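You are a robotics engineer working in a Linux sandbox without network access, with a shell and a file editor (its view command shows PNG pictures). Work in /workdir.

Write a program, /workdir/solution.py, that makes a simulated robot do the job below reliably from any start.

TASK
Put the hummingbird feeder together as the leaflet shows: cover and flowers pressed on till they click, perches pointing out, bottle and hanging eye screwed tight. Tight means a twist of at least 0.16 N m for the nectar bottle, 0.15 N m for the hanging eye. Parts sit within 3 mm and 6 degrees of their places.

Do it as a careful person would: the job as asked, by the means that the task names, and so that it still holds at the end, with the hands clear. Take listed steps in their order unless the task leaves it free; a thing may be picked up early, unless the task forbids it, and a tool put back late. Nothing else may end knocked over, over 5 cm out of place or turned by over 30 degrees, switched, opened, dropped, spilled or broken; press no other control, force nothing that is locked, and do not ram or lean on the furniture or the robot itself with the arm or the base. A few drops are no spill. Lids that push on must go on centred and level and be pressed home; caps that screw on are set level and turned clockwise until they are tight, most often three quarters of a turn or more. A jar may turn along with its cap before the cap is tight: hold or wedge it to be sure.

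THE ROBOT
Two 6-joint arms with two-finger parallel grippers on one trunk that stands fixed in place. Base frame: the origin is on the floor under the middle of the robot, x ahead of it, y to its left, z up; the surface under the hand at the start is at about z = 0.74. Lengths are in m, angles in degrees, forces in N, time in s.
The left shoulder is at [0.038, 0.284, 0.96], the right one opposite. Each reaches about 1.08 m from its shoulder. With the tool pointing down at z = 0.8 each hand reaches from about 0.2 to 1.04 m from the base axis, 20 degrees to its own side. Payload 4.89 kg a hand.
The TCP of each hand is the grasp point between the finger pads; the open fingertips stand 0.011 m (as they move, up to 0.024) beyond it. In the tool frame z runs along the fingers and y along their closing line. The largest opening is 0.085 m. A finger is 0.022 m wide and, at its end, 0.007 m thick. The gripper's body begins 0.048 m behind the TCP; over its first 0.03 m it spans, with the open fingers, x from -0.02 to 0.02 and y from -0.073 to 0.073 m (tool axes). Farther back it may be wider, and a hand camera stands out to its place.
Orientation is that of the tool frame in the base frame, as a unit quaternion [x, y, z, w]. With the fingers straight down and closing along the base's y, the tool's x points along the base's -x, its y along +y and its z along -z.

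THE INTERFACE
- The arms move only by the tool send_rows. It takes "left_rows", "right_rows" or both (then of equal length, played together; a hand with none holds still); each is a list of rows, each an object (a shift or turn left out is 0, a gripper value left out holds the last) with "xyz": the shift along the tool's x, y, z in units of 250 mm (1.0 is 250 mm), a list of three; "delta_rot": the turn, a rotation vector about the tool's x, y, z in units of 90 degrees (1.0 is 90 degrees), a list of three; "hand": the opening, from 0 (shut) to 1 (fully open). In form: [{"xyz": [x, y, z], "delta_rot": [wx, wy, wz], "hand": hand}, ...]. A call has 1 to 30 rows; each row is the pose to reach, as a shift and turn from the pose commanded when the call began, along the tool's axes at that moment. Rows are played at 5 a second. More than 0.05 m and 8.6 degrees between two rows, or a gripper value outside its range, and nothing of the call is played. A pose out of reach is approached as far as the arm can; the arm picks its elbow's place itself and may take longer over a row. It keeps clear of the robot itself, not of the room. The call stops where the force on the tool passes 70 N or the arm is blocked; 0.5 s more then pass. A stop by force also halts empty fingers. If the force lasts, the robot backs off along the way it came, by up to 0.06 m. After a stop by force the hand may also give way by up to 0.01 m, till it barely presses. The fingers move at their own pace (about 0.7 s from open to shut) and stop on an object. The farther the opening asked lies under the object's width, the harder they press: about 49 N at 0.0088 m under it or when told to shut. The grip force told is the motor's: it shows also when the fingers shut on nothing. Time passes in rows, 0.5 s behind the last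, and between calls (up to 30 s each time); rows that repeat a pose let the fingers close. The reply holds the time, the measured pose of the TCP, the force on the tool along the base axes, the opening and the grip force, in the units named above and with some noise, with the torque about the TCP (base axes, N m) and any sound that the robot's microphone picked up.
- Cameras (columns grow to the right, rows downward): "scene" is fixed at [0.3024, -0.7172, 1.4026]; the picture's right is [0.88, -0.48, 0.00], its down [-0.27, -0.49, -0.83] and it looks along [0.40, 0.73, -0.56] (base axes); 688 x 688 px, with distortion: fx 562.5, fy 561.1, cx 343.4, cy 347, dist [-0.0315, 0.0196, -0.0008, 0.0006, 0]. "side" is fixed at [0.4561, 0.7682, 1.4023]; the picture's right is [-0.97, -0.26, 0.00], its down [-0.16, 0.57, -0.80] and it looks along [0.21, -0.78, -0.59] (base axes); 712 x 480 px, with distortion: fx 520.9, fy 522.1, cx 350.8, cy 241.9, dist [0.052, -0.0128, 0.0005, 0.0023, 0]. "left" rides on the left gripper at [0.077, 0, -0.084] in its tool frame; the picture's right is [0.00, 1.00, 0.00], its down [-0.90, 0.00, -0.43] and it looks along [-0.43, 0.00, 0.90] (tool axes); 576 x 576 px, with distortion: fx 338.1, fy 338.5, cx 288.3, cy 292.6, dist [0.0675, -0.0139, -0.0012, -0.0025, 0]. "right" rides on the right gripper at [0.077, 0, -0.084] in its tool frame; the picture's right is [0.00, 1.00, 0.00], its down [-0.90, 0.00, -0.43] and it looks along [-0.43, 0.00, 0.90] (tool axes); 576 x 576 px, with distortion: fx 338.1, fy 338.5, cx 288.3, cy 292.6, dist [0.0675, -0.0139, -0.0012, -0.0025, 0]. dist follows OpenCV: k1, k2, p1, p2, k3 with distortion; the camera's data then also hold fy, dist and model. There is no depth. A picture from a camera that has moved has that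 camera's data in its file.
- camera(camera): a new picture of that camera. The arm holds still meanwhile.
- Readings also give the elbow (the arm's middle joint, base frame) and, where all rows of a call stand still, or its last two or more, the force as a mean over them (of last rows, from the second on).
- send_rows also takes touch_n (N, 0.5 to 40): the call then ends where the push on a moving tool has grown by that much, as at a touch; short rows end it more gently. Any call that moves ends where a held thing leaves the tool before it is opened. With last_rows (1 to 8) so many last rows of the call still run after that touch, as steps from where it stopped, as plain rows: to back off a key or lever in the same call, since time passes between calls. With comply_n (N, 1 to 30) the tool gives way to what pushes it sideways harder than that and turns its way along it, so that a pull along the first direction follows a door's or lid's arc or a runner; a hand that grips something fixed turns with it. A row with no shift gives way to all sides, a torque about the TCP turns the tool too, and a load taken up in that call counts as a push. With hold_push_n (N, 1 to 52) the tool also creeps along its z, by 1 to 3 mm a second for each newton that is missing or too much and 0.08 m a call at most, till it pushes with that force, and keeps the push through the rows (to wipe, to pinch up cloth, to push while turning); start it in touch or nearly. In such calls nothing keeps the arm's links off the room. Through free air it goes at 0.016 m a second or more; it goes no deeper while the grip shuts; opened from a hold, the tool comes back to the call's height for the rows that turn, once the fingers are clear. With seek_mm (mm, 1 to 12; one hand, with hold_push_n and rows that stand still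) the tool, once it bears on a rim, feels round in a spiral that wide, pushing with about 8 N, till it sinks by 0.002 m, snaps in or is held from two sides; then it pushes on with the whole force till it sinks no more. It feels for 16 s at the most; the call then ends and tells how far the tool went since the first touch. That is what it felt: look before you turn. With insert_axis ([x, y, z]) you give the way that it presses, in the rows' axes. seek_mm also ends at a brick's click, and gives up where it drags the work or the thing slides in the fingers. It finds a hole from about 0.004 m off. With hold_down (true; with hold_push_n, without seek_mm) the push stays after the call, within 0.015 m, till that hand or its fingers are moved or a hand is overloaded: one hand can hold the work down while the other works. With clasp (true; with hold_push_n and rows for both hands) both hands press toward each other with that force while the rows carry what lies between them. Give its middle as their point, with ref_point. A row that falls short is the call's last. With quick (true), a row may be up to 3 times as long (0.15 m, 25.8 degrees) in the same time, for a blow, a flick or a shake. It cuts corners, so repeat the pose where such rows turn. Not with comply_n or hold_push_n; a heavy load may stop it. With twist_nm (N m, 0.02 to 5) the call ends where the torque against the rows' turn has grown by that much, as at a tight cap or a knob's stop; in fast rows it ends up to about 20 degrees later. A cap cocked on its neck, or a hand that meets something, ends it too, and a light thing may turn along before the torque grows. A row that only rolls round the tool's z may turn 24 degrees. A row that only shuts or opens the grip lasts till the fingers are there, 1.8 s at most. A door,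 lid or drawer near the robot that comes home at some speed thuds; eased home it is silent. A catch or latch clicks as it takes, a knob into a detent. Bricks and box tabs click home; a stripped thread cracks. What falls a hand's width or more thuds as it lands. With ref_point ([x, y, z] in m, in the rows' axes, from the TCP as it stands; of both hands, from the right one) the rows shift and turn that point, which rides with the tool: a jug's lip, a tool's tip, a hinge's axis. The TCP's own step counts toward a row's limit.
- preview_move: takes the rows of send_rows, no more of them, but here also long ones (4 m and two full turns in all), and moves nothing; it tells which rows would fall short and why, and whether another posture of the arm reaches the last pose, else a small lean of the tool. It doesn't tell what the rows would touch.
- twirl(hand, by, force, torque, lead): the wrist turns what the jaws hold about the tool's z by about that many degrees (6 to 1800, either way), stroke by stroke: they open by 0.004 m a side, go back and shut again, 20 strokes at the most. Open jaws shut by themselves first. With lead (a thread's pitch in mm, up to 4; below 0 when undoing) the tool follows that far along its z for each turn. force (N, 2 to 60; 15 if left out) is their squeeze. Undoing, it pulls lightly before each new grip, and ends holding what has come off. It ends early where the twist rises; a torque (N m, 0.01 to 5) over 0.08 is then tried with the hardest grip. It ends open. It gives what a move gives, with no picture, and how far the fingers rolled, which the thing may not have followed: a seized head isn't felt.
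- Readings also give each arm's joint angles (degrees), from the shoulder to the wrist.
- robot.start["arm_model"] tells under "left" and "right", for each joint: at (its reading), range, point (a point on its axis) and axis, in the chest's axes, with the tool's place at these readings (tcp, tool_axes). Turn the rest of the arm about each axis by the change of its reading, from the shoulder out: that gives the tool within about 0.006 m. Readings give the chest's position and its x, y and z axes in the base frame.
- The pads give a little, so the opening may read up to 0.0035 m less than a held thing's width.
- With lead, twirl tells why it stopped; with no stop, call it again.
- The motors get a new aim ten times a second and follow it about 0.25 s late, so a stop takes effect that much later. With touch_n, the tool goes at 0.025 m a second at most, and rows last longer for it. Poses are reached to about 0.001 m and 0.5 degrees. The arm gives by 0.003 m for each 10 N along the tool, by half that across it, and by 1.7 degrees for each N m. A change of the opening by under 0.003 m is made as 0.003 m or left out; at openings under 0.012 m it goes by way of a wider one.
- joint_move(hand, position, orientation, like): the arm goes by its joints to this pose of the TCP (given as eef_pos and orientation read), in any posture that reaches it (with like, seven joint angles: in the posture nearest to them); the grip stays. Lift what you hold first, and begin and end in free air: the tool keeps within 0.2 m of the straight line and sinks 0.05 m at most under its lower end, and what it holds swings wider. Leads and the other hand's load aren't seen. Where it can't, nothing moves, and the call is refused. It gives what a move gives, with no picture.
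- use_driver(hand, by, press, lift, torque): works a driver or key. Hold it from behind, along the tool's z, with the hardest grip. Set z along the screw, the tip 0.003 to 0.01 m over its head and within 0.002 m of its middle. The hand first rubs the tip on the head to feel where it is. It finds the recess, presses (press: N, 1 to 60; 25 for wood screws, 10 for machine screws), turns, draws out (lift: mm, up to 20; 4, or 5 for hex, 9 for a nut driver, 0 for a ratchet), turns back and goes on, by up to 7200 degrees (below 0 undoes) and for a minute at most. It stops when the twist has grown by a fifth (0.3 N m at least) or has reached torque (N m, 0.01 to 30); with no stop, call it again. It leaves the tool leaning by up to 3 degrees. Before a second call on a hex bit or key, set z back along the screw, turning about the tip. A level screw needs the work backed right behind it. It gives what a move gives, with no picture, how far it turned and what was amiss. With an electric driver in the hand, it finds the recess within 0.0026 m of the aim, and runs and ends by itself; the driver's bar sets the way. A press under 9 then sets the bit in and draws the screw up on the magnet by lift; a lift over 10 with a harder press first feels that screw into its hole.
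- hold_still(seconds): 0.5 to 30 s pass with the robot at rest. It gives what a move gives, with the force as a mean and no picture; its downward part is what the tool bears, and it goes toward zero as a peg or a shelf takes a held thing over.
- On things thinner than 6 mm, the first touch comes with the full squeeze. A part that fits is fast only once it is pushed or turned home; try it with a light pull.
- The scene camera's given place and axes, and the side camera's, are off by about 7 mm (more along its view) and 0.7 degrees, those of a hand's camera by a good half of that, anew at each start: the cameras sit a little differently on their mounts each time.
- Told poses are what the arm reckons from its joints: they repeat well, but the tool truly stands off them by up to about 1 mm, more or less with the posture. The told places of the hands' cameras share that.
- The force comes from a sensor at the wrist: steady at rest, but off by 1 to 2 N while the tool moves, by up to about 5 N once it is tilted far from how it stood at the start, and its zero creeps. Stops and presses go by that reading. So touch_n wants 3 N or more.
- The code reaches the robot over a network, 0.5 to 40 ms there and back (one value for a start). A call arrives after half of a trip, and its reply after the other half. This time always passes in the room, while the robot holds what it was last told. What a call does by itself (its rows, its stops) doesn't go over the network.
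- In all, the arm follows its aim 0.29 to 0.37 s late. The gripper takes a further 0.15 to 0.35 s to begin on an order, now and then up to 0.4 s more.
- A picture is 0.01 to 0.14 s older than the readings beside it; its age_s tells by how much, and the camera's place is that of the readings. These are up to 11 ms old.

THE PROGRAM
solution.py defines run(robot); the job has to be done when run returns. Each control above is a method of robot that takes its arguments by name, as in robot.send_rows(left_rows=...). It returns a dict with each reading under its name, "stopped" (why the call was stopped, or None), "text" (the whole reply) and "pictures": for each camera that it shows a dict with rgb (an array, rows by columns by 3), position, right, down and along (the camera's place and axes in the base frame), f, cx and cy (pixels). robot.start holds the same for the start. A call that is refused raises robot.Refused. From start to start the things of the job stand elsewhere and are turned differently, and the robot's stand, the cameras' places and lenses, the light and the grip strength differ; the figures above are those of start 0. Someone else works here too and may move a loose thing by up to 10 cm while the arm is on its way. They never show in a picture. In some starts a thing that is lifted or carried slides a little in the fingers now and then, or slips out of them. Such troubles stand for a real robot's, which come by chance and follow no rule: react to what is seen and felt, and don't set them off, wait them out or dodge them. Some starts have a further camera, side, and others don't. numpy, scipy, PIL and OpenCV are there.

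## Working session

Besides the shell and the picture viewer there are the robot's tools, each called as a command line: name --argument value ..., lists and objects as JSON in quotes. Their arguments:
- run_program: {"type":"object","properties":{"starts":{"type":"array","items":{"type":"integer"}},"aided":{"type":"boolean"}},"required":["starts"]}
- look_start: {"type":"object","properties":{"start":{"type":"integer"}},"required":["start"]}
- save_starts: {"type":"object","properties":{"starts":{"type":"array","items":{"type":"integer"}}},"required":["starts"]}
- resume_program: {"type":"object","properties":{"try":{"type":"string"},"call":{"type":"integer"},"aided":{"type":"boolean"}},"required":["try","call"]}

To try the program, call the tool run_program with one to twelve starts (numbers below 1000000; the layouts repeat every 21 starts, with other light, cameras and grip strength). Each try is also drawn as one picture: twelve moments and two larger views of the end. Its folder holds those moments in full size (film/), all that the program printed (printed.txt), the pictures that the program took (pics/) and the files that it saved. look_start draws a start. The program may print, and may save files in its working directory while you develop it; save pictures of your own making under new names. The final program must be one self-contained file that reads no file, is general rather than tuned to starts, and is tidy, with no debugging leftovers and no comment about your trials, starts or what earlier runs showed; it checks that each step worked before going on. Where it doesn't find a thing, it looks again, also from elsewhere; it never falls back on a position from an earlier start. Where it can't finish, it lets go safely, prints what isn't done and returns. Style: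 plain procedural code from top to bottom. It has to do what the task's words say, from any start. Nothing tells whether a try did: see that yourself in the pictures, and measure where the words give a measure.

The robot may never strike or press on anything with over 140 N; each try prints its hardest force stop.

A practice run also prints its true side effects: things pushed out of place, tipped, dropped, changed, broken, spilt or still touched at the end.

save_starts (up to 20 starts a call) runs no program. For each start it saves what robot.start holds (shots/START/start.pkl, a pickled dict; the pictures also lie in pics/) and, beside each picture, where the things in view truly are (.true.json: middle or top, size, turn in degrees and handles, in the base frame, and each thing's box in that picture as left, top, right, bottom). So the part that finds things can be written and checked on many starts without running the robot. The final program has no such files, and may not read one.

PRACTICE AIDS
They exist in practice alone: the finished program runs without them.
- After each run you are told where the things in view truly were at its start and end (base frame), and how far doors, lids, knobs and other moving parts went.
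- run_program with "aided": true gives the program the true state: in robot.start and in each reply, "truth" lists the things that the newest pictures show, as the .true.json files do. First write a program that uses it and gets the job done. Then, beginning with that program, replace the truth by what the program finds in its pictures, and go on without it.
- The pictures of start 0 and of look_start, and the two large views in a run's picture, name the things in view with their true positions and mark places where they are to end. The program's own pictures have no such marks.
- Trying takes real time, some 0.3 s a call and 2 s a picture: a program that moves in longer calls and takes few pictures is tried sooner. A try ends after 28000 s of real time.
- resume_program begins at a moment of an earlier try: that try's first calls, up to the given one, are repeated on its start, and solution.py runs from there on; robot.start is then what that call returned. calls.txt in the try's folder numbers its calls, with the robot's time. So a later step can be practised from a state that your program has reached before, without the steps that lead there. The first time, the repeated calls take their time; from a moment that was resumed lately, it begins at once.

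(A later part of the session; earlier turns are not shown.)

View /workdir/v/sides.png

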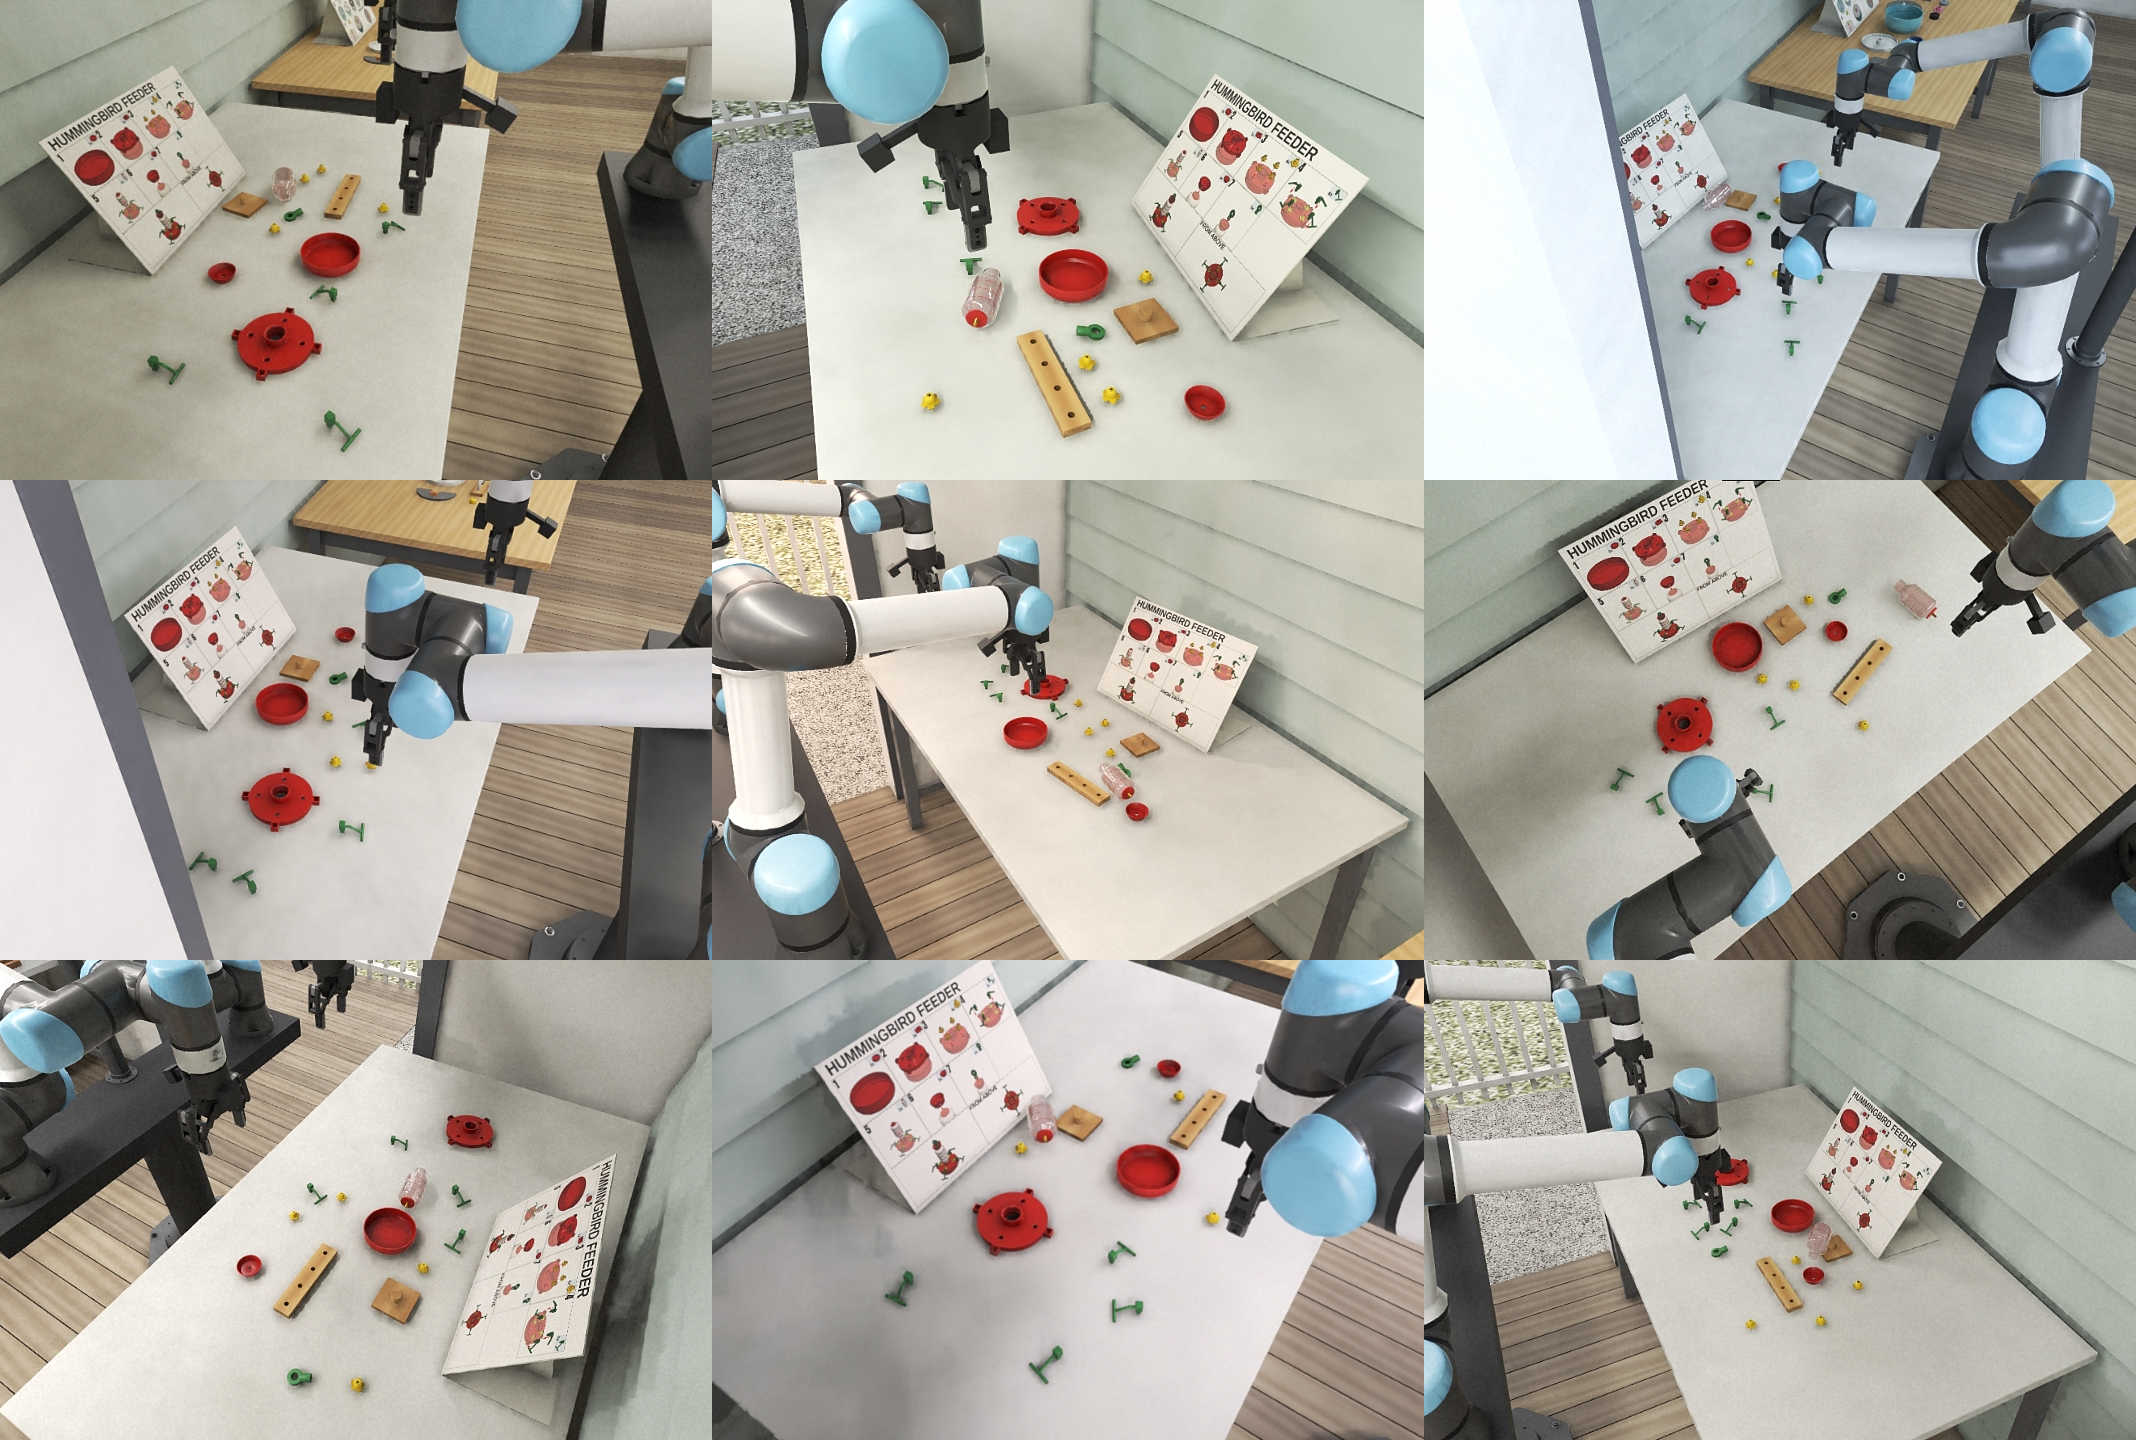

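View /workdir/v/leaf.png

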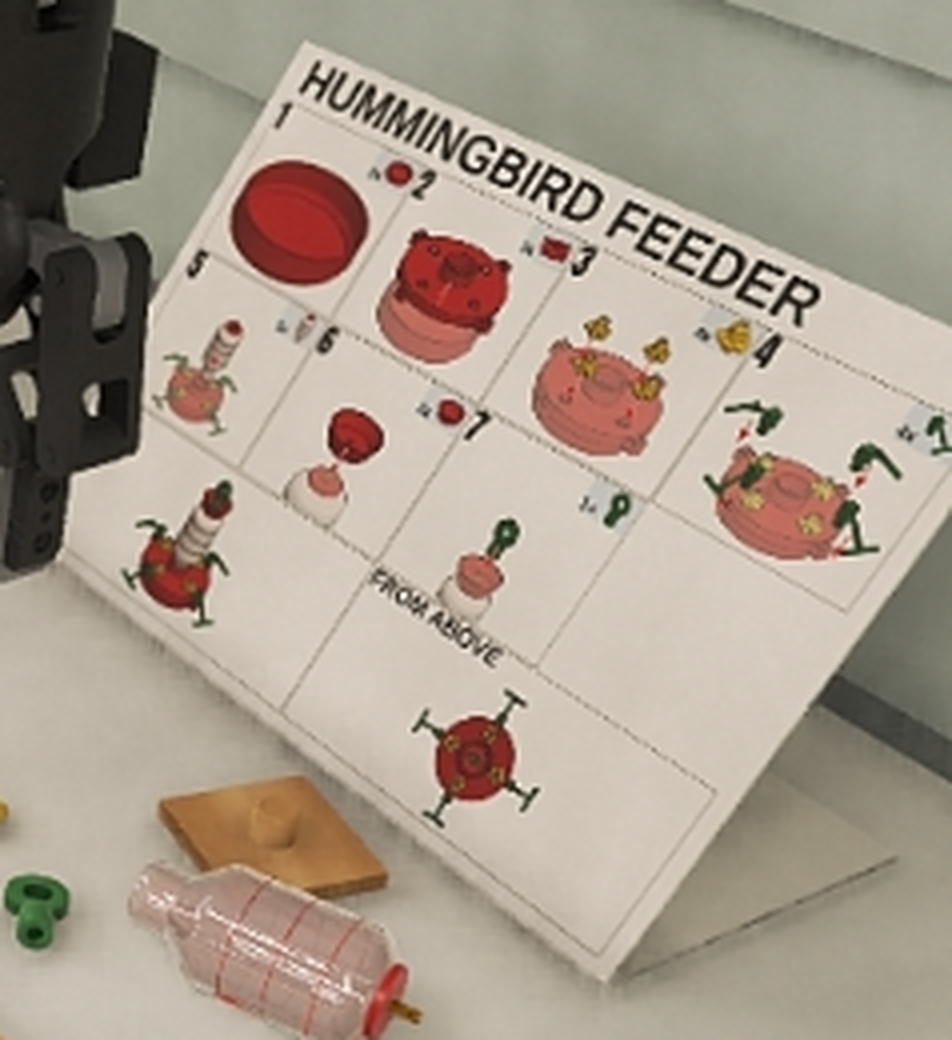

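```bash
cd /workdir; cat > lib0.py <<'E'
import numpy as np, pickle, time, json
from scipy.spatial.transform import Rotation as Rot
DOWN=np.array([[-1.,0,0],[0,1,0],[0,0,-1]])
CAMP=np.array([0.077,0,-0.084])
S={}
def rz(d): return Rot.from_euler('z',d,degrees=True).as_matrix()
def ry(d): return Rot.from_euler('y',d,degrees=True).as_matrix()
def rx(d): return Rot.from_euler('x',d,degrees=True).as_matrix()
def pose(r,h): return np.array(r[h+'_eef_pos']),Rot.from_quat(r[h+'_orientation']).as_matrix()
def init(robot):
    S['robot']=robot;S['r']=robot.start;S['log']=[]
    for h in('left','right'): S[h]=pose(robot.start,h)
def brief(r,h):
    return ' '.join(str(x) for x in(r['clock'],h,r[h+'_eef_pos'],'F',r[h+'_contact_force'],'M',r[h+'_moment'],'w',r[h+'_gripper_width'],r[h+'_finger_force'],'stop',r['stopped']))
def go(h,p,R=None,hand=None,step=0.045,dstep=8,hold=0,**kw):
    robot=S['robot'];p0,R0=S[h]
    p=np.array(p,float)
    if R is None:R=R0
    rv=Rot.from_matrix(R0.T@R).as_rotvec()
    n=max(1,int(np.ceil(max(np.linalg.norm(p-p0)/step,np.degrees(np.linalg.norm(rv))/dstep))))
    P=[(p0+(p-p0)*k/n,R0@Rot.from_rotvec(rv*k/n).as_matrix()) for k in range(1,n+1)]
    P+=[P[-1]]*hold
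    while P:
        part,P=P[:30],P[30:]
        p0,R0=S[h];rows=[]
        for q,Q in part:
            row={'xyz':(R0.T@(q-p0)/0.25).tolist(),'delta_rot':(Rot.from_matrix(R0.T@Q).as_rotvec()/(np.pi/2)).tolist()}
            if hand is not None: row['hand']=hand
            rows.append(row)
        r=robot.send_rows(**{h+'_rows':rows},**kw);S['r']=r
        S[h]=part[-1]
        if r['stopped']:
            print('STOP',brief(r,h));S[h]=pose(r,h);break
    return r
def snap(h,tag=''):
    r=S['robot'].camera(camera=h)
    S['log'].append((tag,h,r))
    return r
def aim(target,R,dist):
    along=R@np.array([-0.431,0,0.902])
    return np.array(target)-along*dist-R@CAMP
E
cat > e1.py <<'E'
def run(robot):
    init(robot)
    print(robot.start.keys()); print(robot.start['truth'])
    T=robot.start['truth']
    r=go('left',[0.5,0.45,1.08]); print(r['text']); print(r.keys(), r['pictures'].keys())
    # leaflet
    for y in(-0.05,-0.2):
        R=ry(-25)@DOWN
        r=go('right',aim([1.10,y,0.85],R,0.26),R);print(brief(r,'right'))
        r=snap('right','leaf');print(r['text'],r['pictures'].keys())
    go('right',[0.8,-0.2,1.0],DOWN)
    for name,c,d in(('bottle',[0.897,-0.245,0.768],0.19),('eye',[0.843,-0.156,0.747],0.165),('flower',[0.649,-0.23,0.751],0.15),('perch',[0.617,-0.163,0.754],0.155),('basin',[0.715,-0.027,0.754],0.17)):
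        for yaw in (0,90,-90):
            R=rz(yaw)@DOWN
            r=go('right',aim(c,R,d),R);print(name,brief(r,'right'))
            r=snap('right',name)
    go('right',[0.6,-0.4,1.05],DOWN)
    for name,c,d in(('cover',[0.737,0.212,0.754],0.17),('moat',[0.903,0.077,0.748],0.15)):
        for yaw in (0,90,-90):
            R=rz(yaw)@DOWN
            r=go('left',aim(c,R,d),R);print(name,brief(r,'left'))
            r=snap('left',name)
    print(r['truth'])
    pickle.dump(S['log'],open('log.pkl','wb'))
E
cat lib0.py e1.py > solution.py
```

```text
(no output)
```

run_program --starts '[0]' --aided true

```text
start 0: the program ran to its end; ended at 90 s after 49 calls; force stops 0; side effects: none; picture: runs/003_start0/film.png
truly, at the start (base frame, m): nectar basin middle [0.715, -0.027, 0.754], turned 3.0 degrees; perch middle [0.617, -0.163, 0.754], turned -125.0 degrees; perch middle [0.692, 0.08, 0.754], turned -19.0 degrees; perch middle [0.587, 0.345, 0.754], turned 158.0 degrees; perch middle [0.886, 0.312, 0.754], turned 180.0 degrees; ant moat middle [0.903, 0.077, 0.748], turned 119.0 degrees; feeder cover middle [0.737, 0.212, 0.754], turned -87.0 degrees; feeding flower middle [0.861, -0.089, 0.751], turned 107.0 degrees; feeding flower middle [0.869, -0.311, 0.751], turned 94.0 degrees; feeding flower middle [0.843, -0.37, 0.751], turned 21.0 degrees; feeding flower middle [0.649, -0.23, 0.751], turned 84.0 degrees; nectar bottle middle [0.897, -0.245, 0.768], turned -68.0 degrees; hanging eye middle [0.843, -0.156, 0.747], turned 140.0 degrees; flower holder middle [0.755, -0.265, 0.747], turned -90.0 degrees
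truly, at the end (base frame, m): nectar basin middle [0.715, -0.027, 0.754], turned 3.0 degrees; perch middle [0.617, -0.163, 0.754], turned -125.0 degrees; perch middle [0.692, 0.08, 0.754], turned -19.0 degrees; perch middle [0.587, 0.345, 0.754], turned 158.0 degrees; perch middle [0.886, 0.312, 0.754], turned 180.0 degrees; ant moat middle [0.903, 0.077, 0.748], turned 119.0 degrees; feeder cover middle [0.737, 0.212, 0.754], turned -87.0 degrees; feeding flower middle [0.861, -0.089, 0.751], turned 107.0 degrees; feeding flower middle [0.869, -0.311, 0.751], turned 94.0 degrees; feeding flower middle [0.843, -0.37, 0.751], turned 21.0 degrees; feeding flower middle [0.649, -0.23, 0.751], turned 84.0 degrees; nectar bottle middle [0.897, -0.245, 0.768], turned -68.0 degrees; hanging eye middle [0.843, -0.156, 0.747], turned 140.0 degrees; bottle holder middle [0.968, -0.17, 0.753], turned -103.0 degrees; leaflet middle [1.129, -0.101, 0.873], turned -91.0 degrees; flower holder middle [0.755, -0.265, 0.747], turned -90.0 degrees
0.0 stop None
moat 84.5 left [0.903, 0.0894, 0.8] F [-0.3, -0.2, -0.3] M [0.04, -0.05, 0.01] w 0.0853 0.1 stop None
moat 89.8 left [0.9027, 0.0648, 0.7991] F [0.1, 0.2, 0.1] M [-0.02, 0.02, 0.01] w 0.0853 0.1 stop None
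[{'name': 'nectar basin', 'centre': [0.715, -0.027, 0.754], 'size': [0.12, 0.12, 0.028], 'yaw': 3.0, 'tilt': 0, 'foot_top_z': [0.74, 0.768]}, {'name': 'perch', 'centre': [0.617, -0.163, 0.754], 'size': [0.048, 0.04, 0.029], 'yaw': -125.0, 'tilt': 0, 'foot_top_z': [0.739, 0.768]}, {'name': 'perch', 'centre': [0.692, 0.08, 0.754], 'size': [0.048, 0.04, 0.029], 'yaw': -19.0, 'tilt': 0, 'foot_top_z': [0.739, 0.768]}, {'name': 'perch', 'centre': [0.587, 0.345, 0.754], 'size': [0.048, 0.04, 0.029], 'yaw': 158.0, 'tilt': 0, 'foot_top_z': [0.739, 0.768]}, {'name': 'perch', 'centre': [0.886, 0.312, 0.754], 'size': [0.048, 0.04, 0.029], 'yaw': 180.0, 'tilt': 0, 'foot_top_z': [0.739, 0.768]}, {'name': 'ant moat', 'centre': [0.903, 0.077, 0.748], 'size': [0.054, 0.054, 0.016], 'yaw': 119.0, 'tilt': 0, 'foot_top_z': [0.74, 0.756]}, {'name': 'feeder cover', 'centre': [0.737, 0.212, 0.754], 'size': [0.155, 0.155, 0.028], 'yaw': -87.0, 'tilt': 0, 'foot_top_z': [0.74, 0.768]}, {'name': 'feeding flower', 'centre': [0.861, -0.089, 0.751], 'size': [0.025, 0.024, 0.022], 'yaw': 107.0, 'tilt': 0, 'foot_top_z': [0.74, 0.762]}, {'name': 'feeding flower', 'centre': [0.869, -0.311, 0.751], 'size': [0.025, 0.024, 0.022], 'yaw': 94.0, 'tilt': 0, 'foot_top_z': [0.74, 0.762]}, {'name': 'feeding flower', 'centre': [0.843, -0.37, 0.751], 'size': [0.025, 0.024, 0.022], 'yaw': 21.0, 'tilt': 0, 'foot_top_z': [0.74, 0.762]}, {'name': 'feeding flower', 'centre': [0.649, -0.23, 0.751], 'size': [0.025, 0.024, 0.022], 'yaw': 84.0, 'tilt': 0, 'foot_top_z': [0.74, 0.762]}, {'name': 'nectar bottle', 'centre': [0.897, -0.245, 0.768], 'size': [0.056, 0.056, 0.126], 'yaw': -68.0, 'tilt': 90, 'foot_top_z': [0.74, 0.796]}, {'name': 'hanging eye', 'centre': [0.843, -0.156, 0.747], 'size': [0.029, 0.016, 0.044], 'yaw':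 140.0, 'tilt': 98, 'foot_top_z': [0.736, 0.758]}, {'name': 'bottle holder', 'centre': [0.968, -0.17, 0.753], 'size': [0.076, 0.076, 0.026], 'yaw': -103.0, 'tilt': 0, 'foot_top_z': [0.74, 0.766]}, {'name': 'leaflet', 'centre': [1.129, -0.101, 0.873], 'size': [0.42, 0.193, 0.265], 'yaw': -91.0, 'tilt': 0, 'foot_top_z': [0.74, 1.005]}, {'name': 'flower holder', 'centre': [0.755, -0.265, 0.747], 'size': [0.184, 0.04, 0.014], 'yaw': -90.0, 'tilt': 0, 'foot_top_z': [0.74, 0.754]}]
```

```bash
cd /workdir; ls -R runs/003_start0 | head -100; cat runs/003_start0/printed.txt | cut -c1-300 | head -120; cat runs/003_start0/calls.txt | head -20
```

```text
runs/003_start0:
calls.txt
film
film.png
log.pkl
pics
printed.txt
solution.py

runs/003_start0/film:
00_0s.png
01_6s.png
02_18s.png
03_24s.png
04_35s.png
05_40s.png
06_52s.png
07_58s.png
08_70s.png
09_78s.png
10_90s.png
11_90s.png

runs/003_start0/pics:
000_left.json
000_left.png
000_right.json
000_right.png
000_scene.json
000_scene.png
000_side.json
000_side.png
003_right.json
003_right.png
006_right.json
006_right.png
009_right.json
009_right.png
012_right.json
012_right.png
015_right.json
015_right.png
017_right.json
017_right.png
020_right.json
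020_right.png
023_right.json
023_right.png
025_right.json
025_right.png
028_right.json
028_right.png
031_right.json
031_right.png
033_right.json
033_right.png
036_right.json
036_right.png
039_right.json
039_right.png
041_right.json
041_right.png
044_right.json
044_right.png
047_right.json
047_right.png
051_left.json
051_left.png
053_left.json
053_left.png
056_left.json
056_left.png
058_left.json
058_left.png
061_left.json
061_left.png
064_left.json
064_left.png
dict_keys(['stopped', 'text', 'clock', 'left_eef_pos', 'left_orientation', 'left_contact_force', 'left_moment', 'left_gripper_width', 'left_finger_force', 'left_joint angles', 'left_elbow', 'right_eef_pos', 'right_orientation', 'right_contact_force', 'right_moment', 'right_gripper_width', 'right_fin
[{'name': 'nectar basin', 'centre': [0.715, -0.027, 0.754], 'size': [0.12, 0.12, 0.028], 'yaw': 3.0, 'tilt': 0, 'foot_top_z': [0.74, 0.768]}, {'name': 'perch', 'centre': [0.617, -0.163, 0.754], 'size': [0.048, 0.04, 0.029], 'yaw': -125.0, 'tilt': 0, 'foot_top_z': [0.739, 0.768]}, {'name': 'perch', '
clock: 1.9
left_eef_pos: [0.4996, 0.4505, 1.0797]
left_orientation: [0.001, 1.0, -0.002, 0.001]
left_contact_force: [0.0, -1.5, -0.3]
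left_moment: [0.21, -0.01, 0.0]
left_gripper_width: 0.0853
left_finger_force: 0.0
left_joint angles: [-21.8, -9.2, 0.0, 107.7, 98.5, 89.8, -21.9]
left_elbow: [-0.0009, 0.3881, 1.3802]
right_eef_pos: [0.6566, -0.2783, 1.087]
right_orientation: [0.001, 1.0, 0.0, 0.001]
right_contact_force: [0.2, -0.3, 0.0]
right_moment: [0.05, 0.04, 0.01]
right_gripper_width: 0.0853
right_finger_force: 0.0
right_joint angles: [0.8, 14.8, 0.0, 81.4, 96.2, 90.0, 0.8]
right_elbow: [0.1681, -0.4122, 1.3709]
left joints allow a turn about the tool's z of: [150.0, -190.0]
chest position: [0.0001, 0.0, 0.9599]
chest axes: [[1.0, 0.0001, 0.0], [-0.0001, 1.0, 0.0], [0.0, 0.0, 1.0]]
dict_keys(['stopped', 'text', 'clock', 'left_eef_pos', 'left_orientation', 'left_contact_force', 'left_moment', 'left_gripper_width', 'left_finger_force', 'left_joint angles', 'left_elbow', 'right_eef_pos', 'right_orientation', 'right_contact_force', 'right_moment', 'right_gripper_width', 'right_fin
4.6 right [0.9769, -0.067, 0.9794] F [-0.2, 1.1, 1.0] M [-0.15, 0.04, -0.05] w 0.0853 0.0 stop None
taken dict_keys(['right'])
6.2 right [0.9768, -0.2175, 0.9797] F [0.2, 1.6, -0.4] M [-0.22, 0.01, -0.08] w 0.0853 0.1 stop None
taken dict_keys(['right'])
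bottle 9.3 right [0.8621, -0.2626, 0.8668] F [-0.3, 0.5, 0.4] M [-0.08, -0.03, 0.0] w 0.0853 0.0 stop None
bottle 12.4 right [0.8666, -0.2665, 0.8669] F [0.0, 0.5, -0.2] M [-0.08, 0.01, 0.0] w 0.0853 0.0 stop None
bottle 17.6 right [0.8666, -0.2572, 0.8668] F [-0.2, -0.2, 0.1] M [0.02, -0.02, 0.0] w 0.0853 0.0 stop None
eye 20.7 right [0.8173, -0.1731, 0.8246] F [-0.1, -0.3, 0.3] M [0.06, -0.01, -0.01] w 0.0853 0.0 stop None
eye 23.8 right [0.8109, -0.1671, 0.8251] F [0.1, 0.4, 0.1] M [-0.06, 0.0, 0.0] w 0.0853 0.1 stop None
eye 29.0 right [0.811, -0.179, 0.825] F [0.1, 0.4, -0.1] M [-0.05, 0.03, 0.0] w 0.0853 0.0 stop None
flower 32.1 right [0.6298, -0.2479, 0.8208] F [0.6, 0.2, 0.1] M [-0.01, 0.1, 0.01] w 0.0853 0.0 stop None
flower 35.1 right [0.6173, -0.2353, 0.8207] F [0.1, 0.8, -0.1] M [-0.11, 0.02, 0.0] w 0.0853 0.1 stop None
flower 40.4 right [0.6175, -0.2595, 0.8204] F [-0.1, 0.3, 0.7] M [-0.04, -0.01, 0.0] w 0.0853 0.1 stop None
perch 43.5 right [0.596, -0.1805, 0.8289] F [0.0, -0.4, 0.1] M [0.06, -0.01, -0.01] w 0.0853 0.1 stop None
perch 46.5 right [0.5847, -0.1707, 0.8292] F [0.3, 0.1, 0.3] M [0.0, 0.04, 0.01] w 0.0853 0.0 stop None
perch 51.8 right [0.5855, -0.1912, 0.829] F [-0.7, 0.7, 0.5] M [-0.1, -0.09, 0.0] w 0.0853 0.1 stop None
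basin 54.8 right [0.6869, -0.0442, 0.8403] F [-0.4, 0.1, 0.2] M [-0.01, -0.06, 0.0] w 0.0853 0.1 stop None
basin 57.9 right [0.6835, -0.0411, 0.8402] F [0.2, 0.2, 0.3] M [-0.01, 0.03, -0.01] w 0.0853 0.0 stop None
basin 63.2 right [0.6836, -0.048, 0.8395] F [0.1, 0.3, 0.6] M [-0.03, 0.02, 0.01] w 0.0853 0.1 stop None
cover 69.7 left [0.7404, 0.2112, 0.8234] F [0.5, -0.1, 0.1] M [-0.01, 0.08, -0.01] w 0.0853 0.1 stop None
cover 72.8 left [0.7372, 0.2156, 0.8237] F [-0.5, 0.7, -0.1] M [-0.09, -0.07, 0.0] w 0.0853 0.1 stop None
cover 78.0 left [0.7372, 0.2086, 0.8233] F [-0.3, -0.3, -0.5] M [0.04, -0.03, 0.0] w 0.0853 0.0 stop None
moat 81.5 left [0.9149, 0.077, 0.7987] F [-1.0, -0.6, -0.5] M [0.08, -0.14, 0.0] w 0.0853 0.0 stop None
moat 84.5 left [0.903, 0.0894, 0.8] F [-0.3, -0.2, -0.3] M [0.04, -0.05, 0.01] w 0.0853 0.1 stop None
moat 89.8 left [0.9027, 0.0648, 0.7991] F [0.1, 0.2, 0.1] M [-0.02, 0.02, 0.01] w 0.0853 0.1 stop None
[{'name': 'nectar basin', 'centre': [0.715, -0.027, 0.754], 'size': [0.12, 0.12, 0.028], 'yaw': 3.0, 'tilt': 0, 'foot_top_z': [0.74, 0.768]}, {'name': 'perch', 'centre': [0.617, -0.163, 0.754], 'size': [0.048, 0.04, 0.029], 'yaw': -125.0, 'tilt': 0, 'foot_top_z': [0.739, 0.768]}, {'name': 'perch', '
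1 1.9 s send_rows
2 4.6 s send_rows
3 4.6 s camera
4 6.2 s send_rows
5 6.2 s camera
6 7.9 s send_rows
7 9.3 s send_rows
8 9.3 s camera
9 12.4 s send_rows
10 12.4 s camera
11 17.6 s send_rows
12 17.6 s camera
13 20.7 s send_rows
14 20.7 s camera
15 23.8 s send_rows
16 23.8 s camera
17 29.0 s send_rows
18 29.0 s camera
19 32.1 s send_rows
20 32.1 s camera
```

```bash
cd /workdir; cat > mont.py <<'E'
import sys
from PIL import Image,ImageDraw
def mont(files,out,cols=3,size=None,crop=None):
    ims=[Image.open(f).convert('RGB') for f in files]
    if crop: ims=[i.crop(crop) for i in ims]
    if size is None: size=ims[0].size
    if isinstance(size,int): size=(size,int(size*ims[0].size[1]/ims[0].size[0]))
    W=Image.new('RGB',(size[0]*cols,size[1]*((len(ims)+cols-1)//cols)))
    for k,i in enumerate(ims):
        i=i.resize(size,Image.LANCZOS);ImageDraw.Draw(i).text((3,3),files[k].split('/')[-1],fill=(0,0,255))
        W.paste(i,((k%cols)*size[0],(k//cols)*size[1]))
    W.save(out)
E
python3 -c "
from mont import *
import glob
f=sorted(glob.glob('runs/003_start0/pics/*.png'))[4:]
mont(f[:2],'v/a.png',2,900)
mont(f[2:11],'v/b.png',3,576)
mont(f[11:],'v/c.png',3,576)
"
```

```text
(no output)
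```

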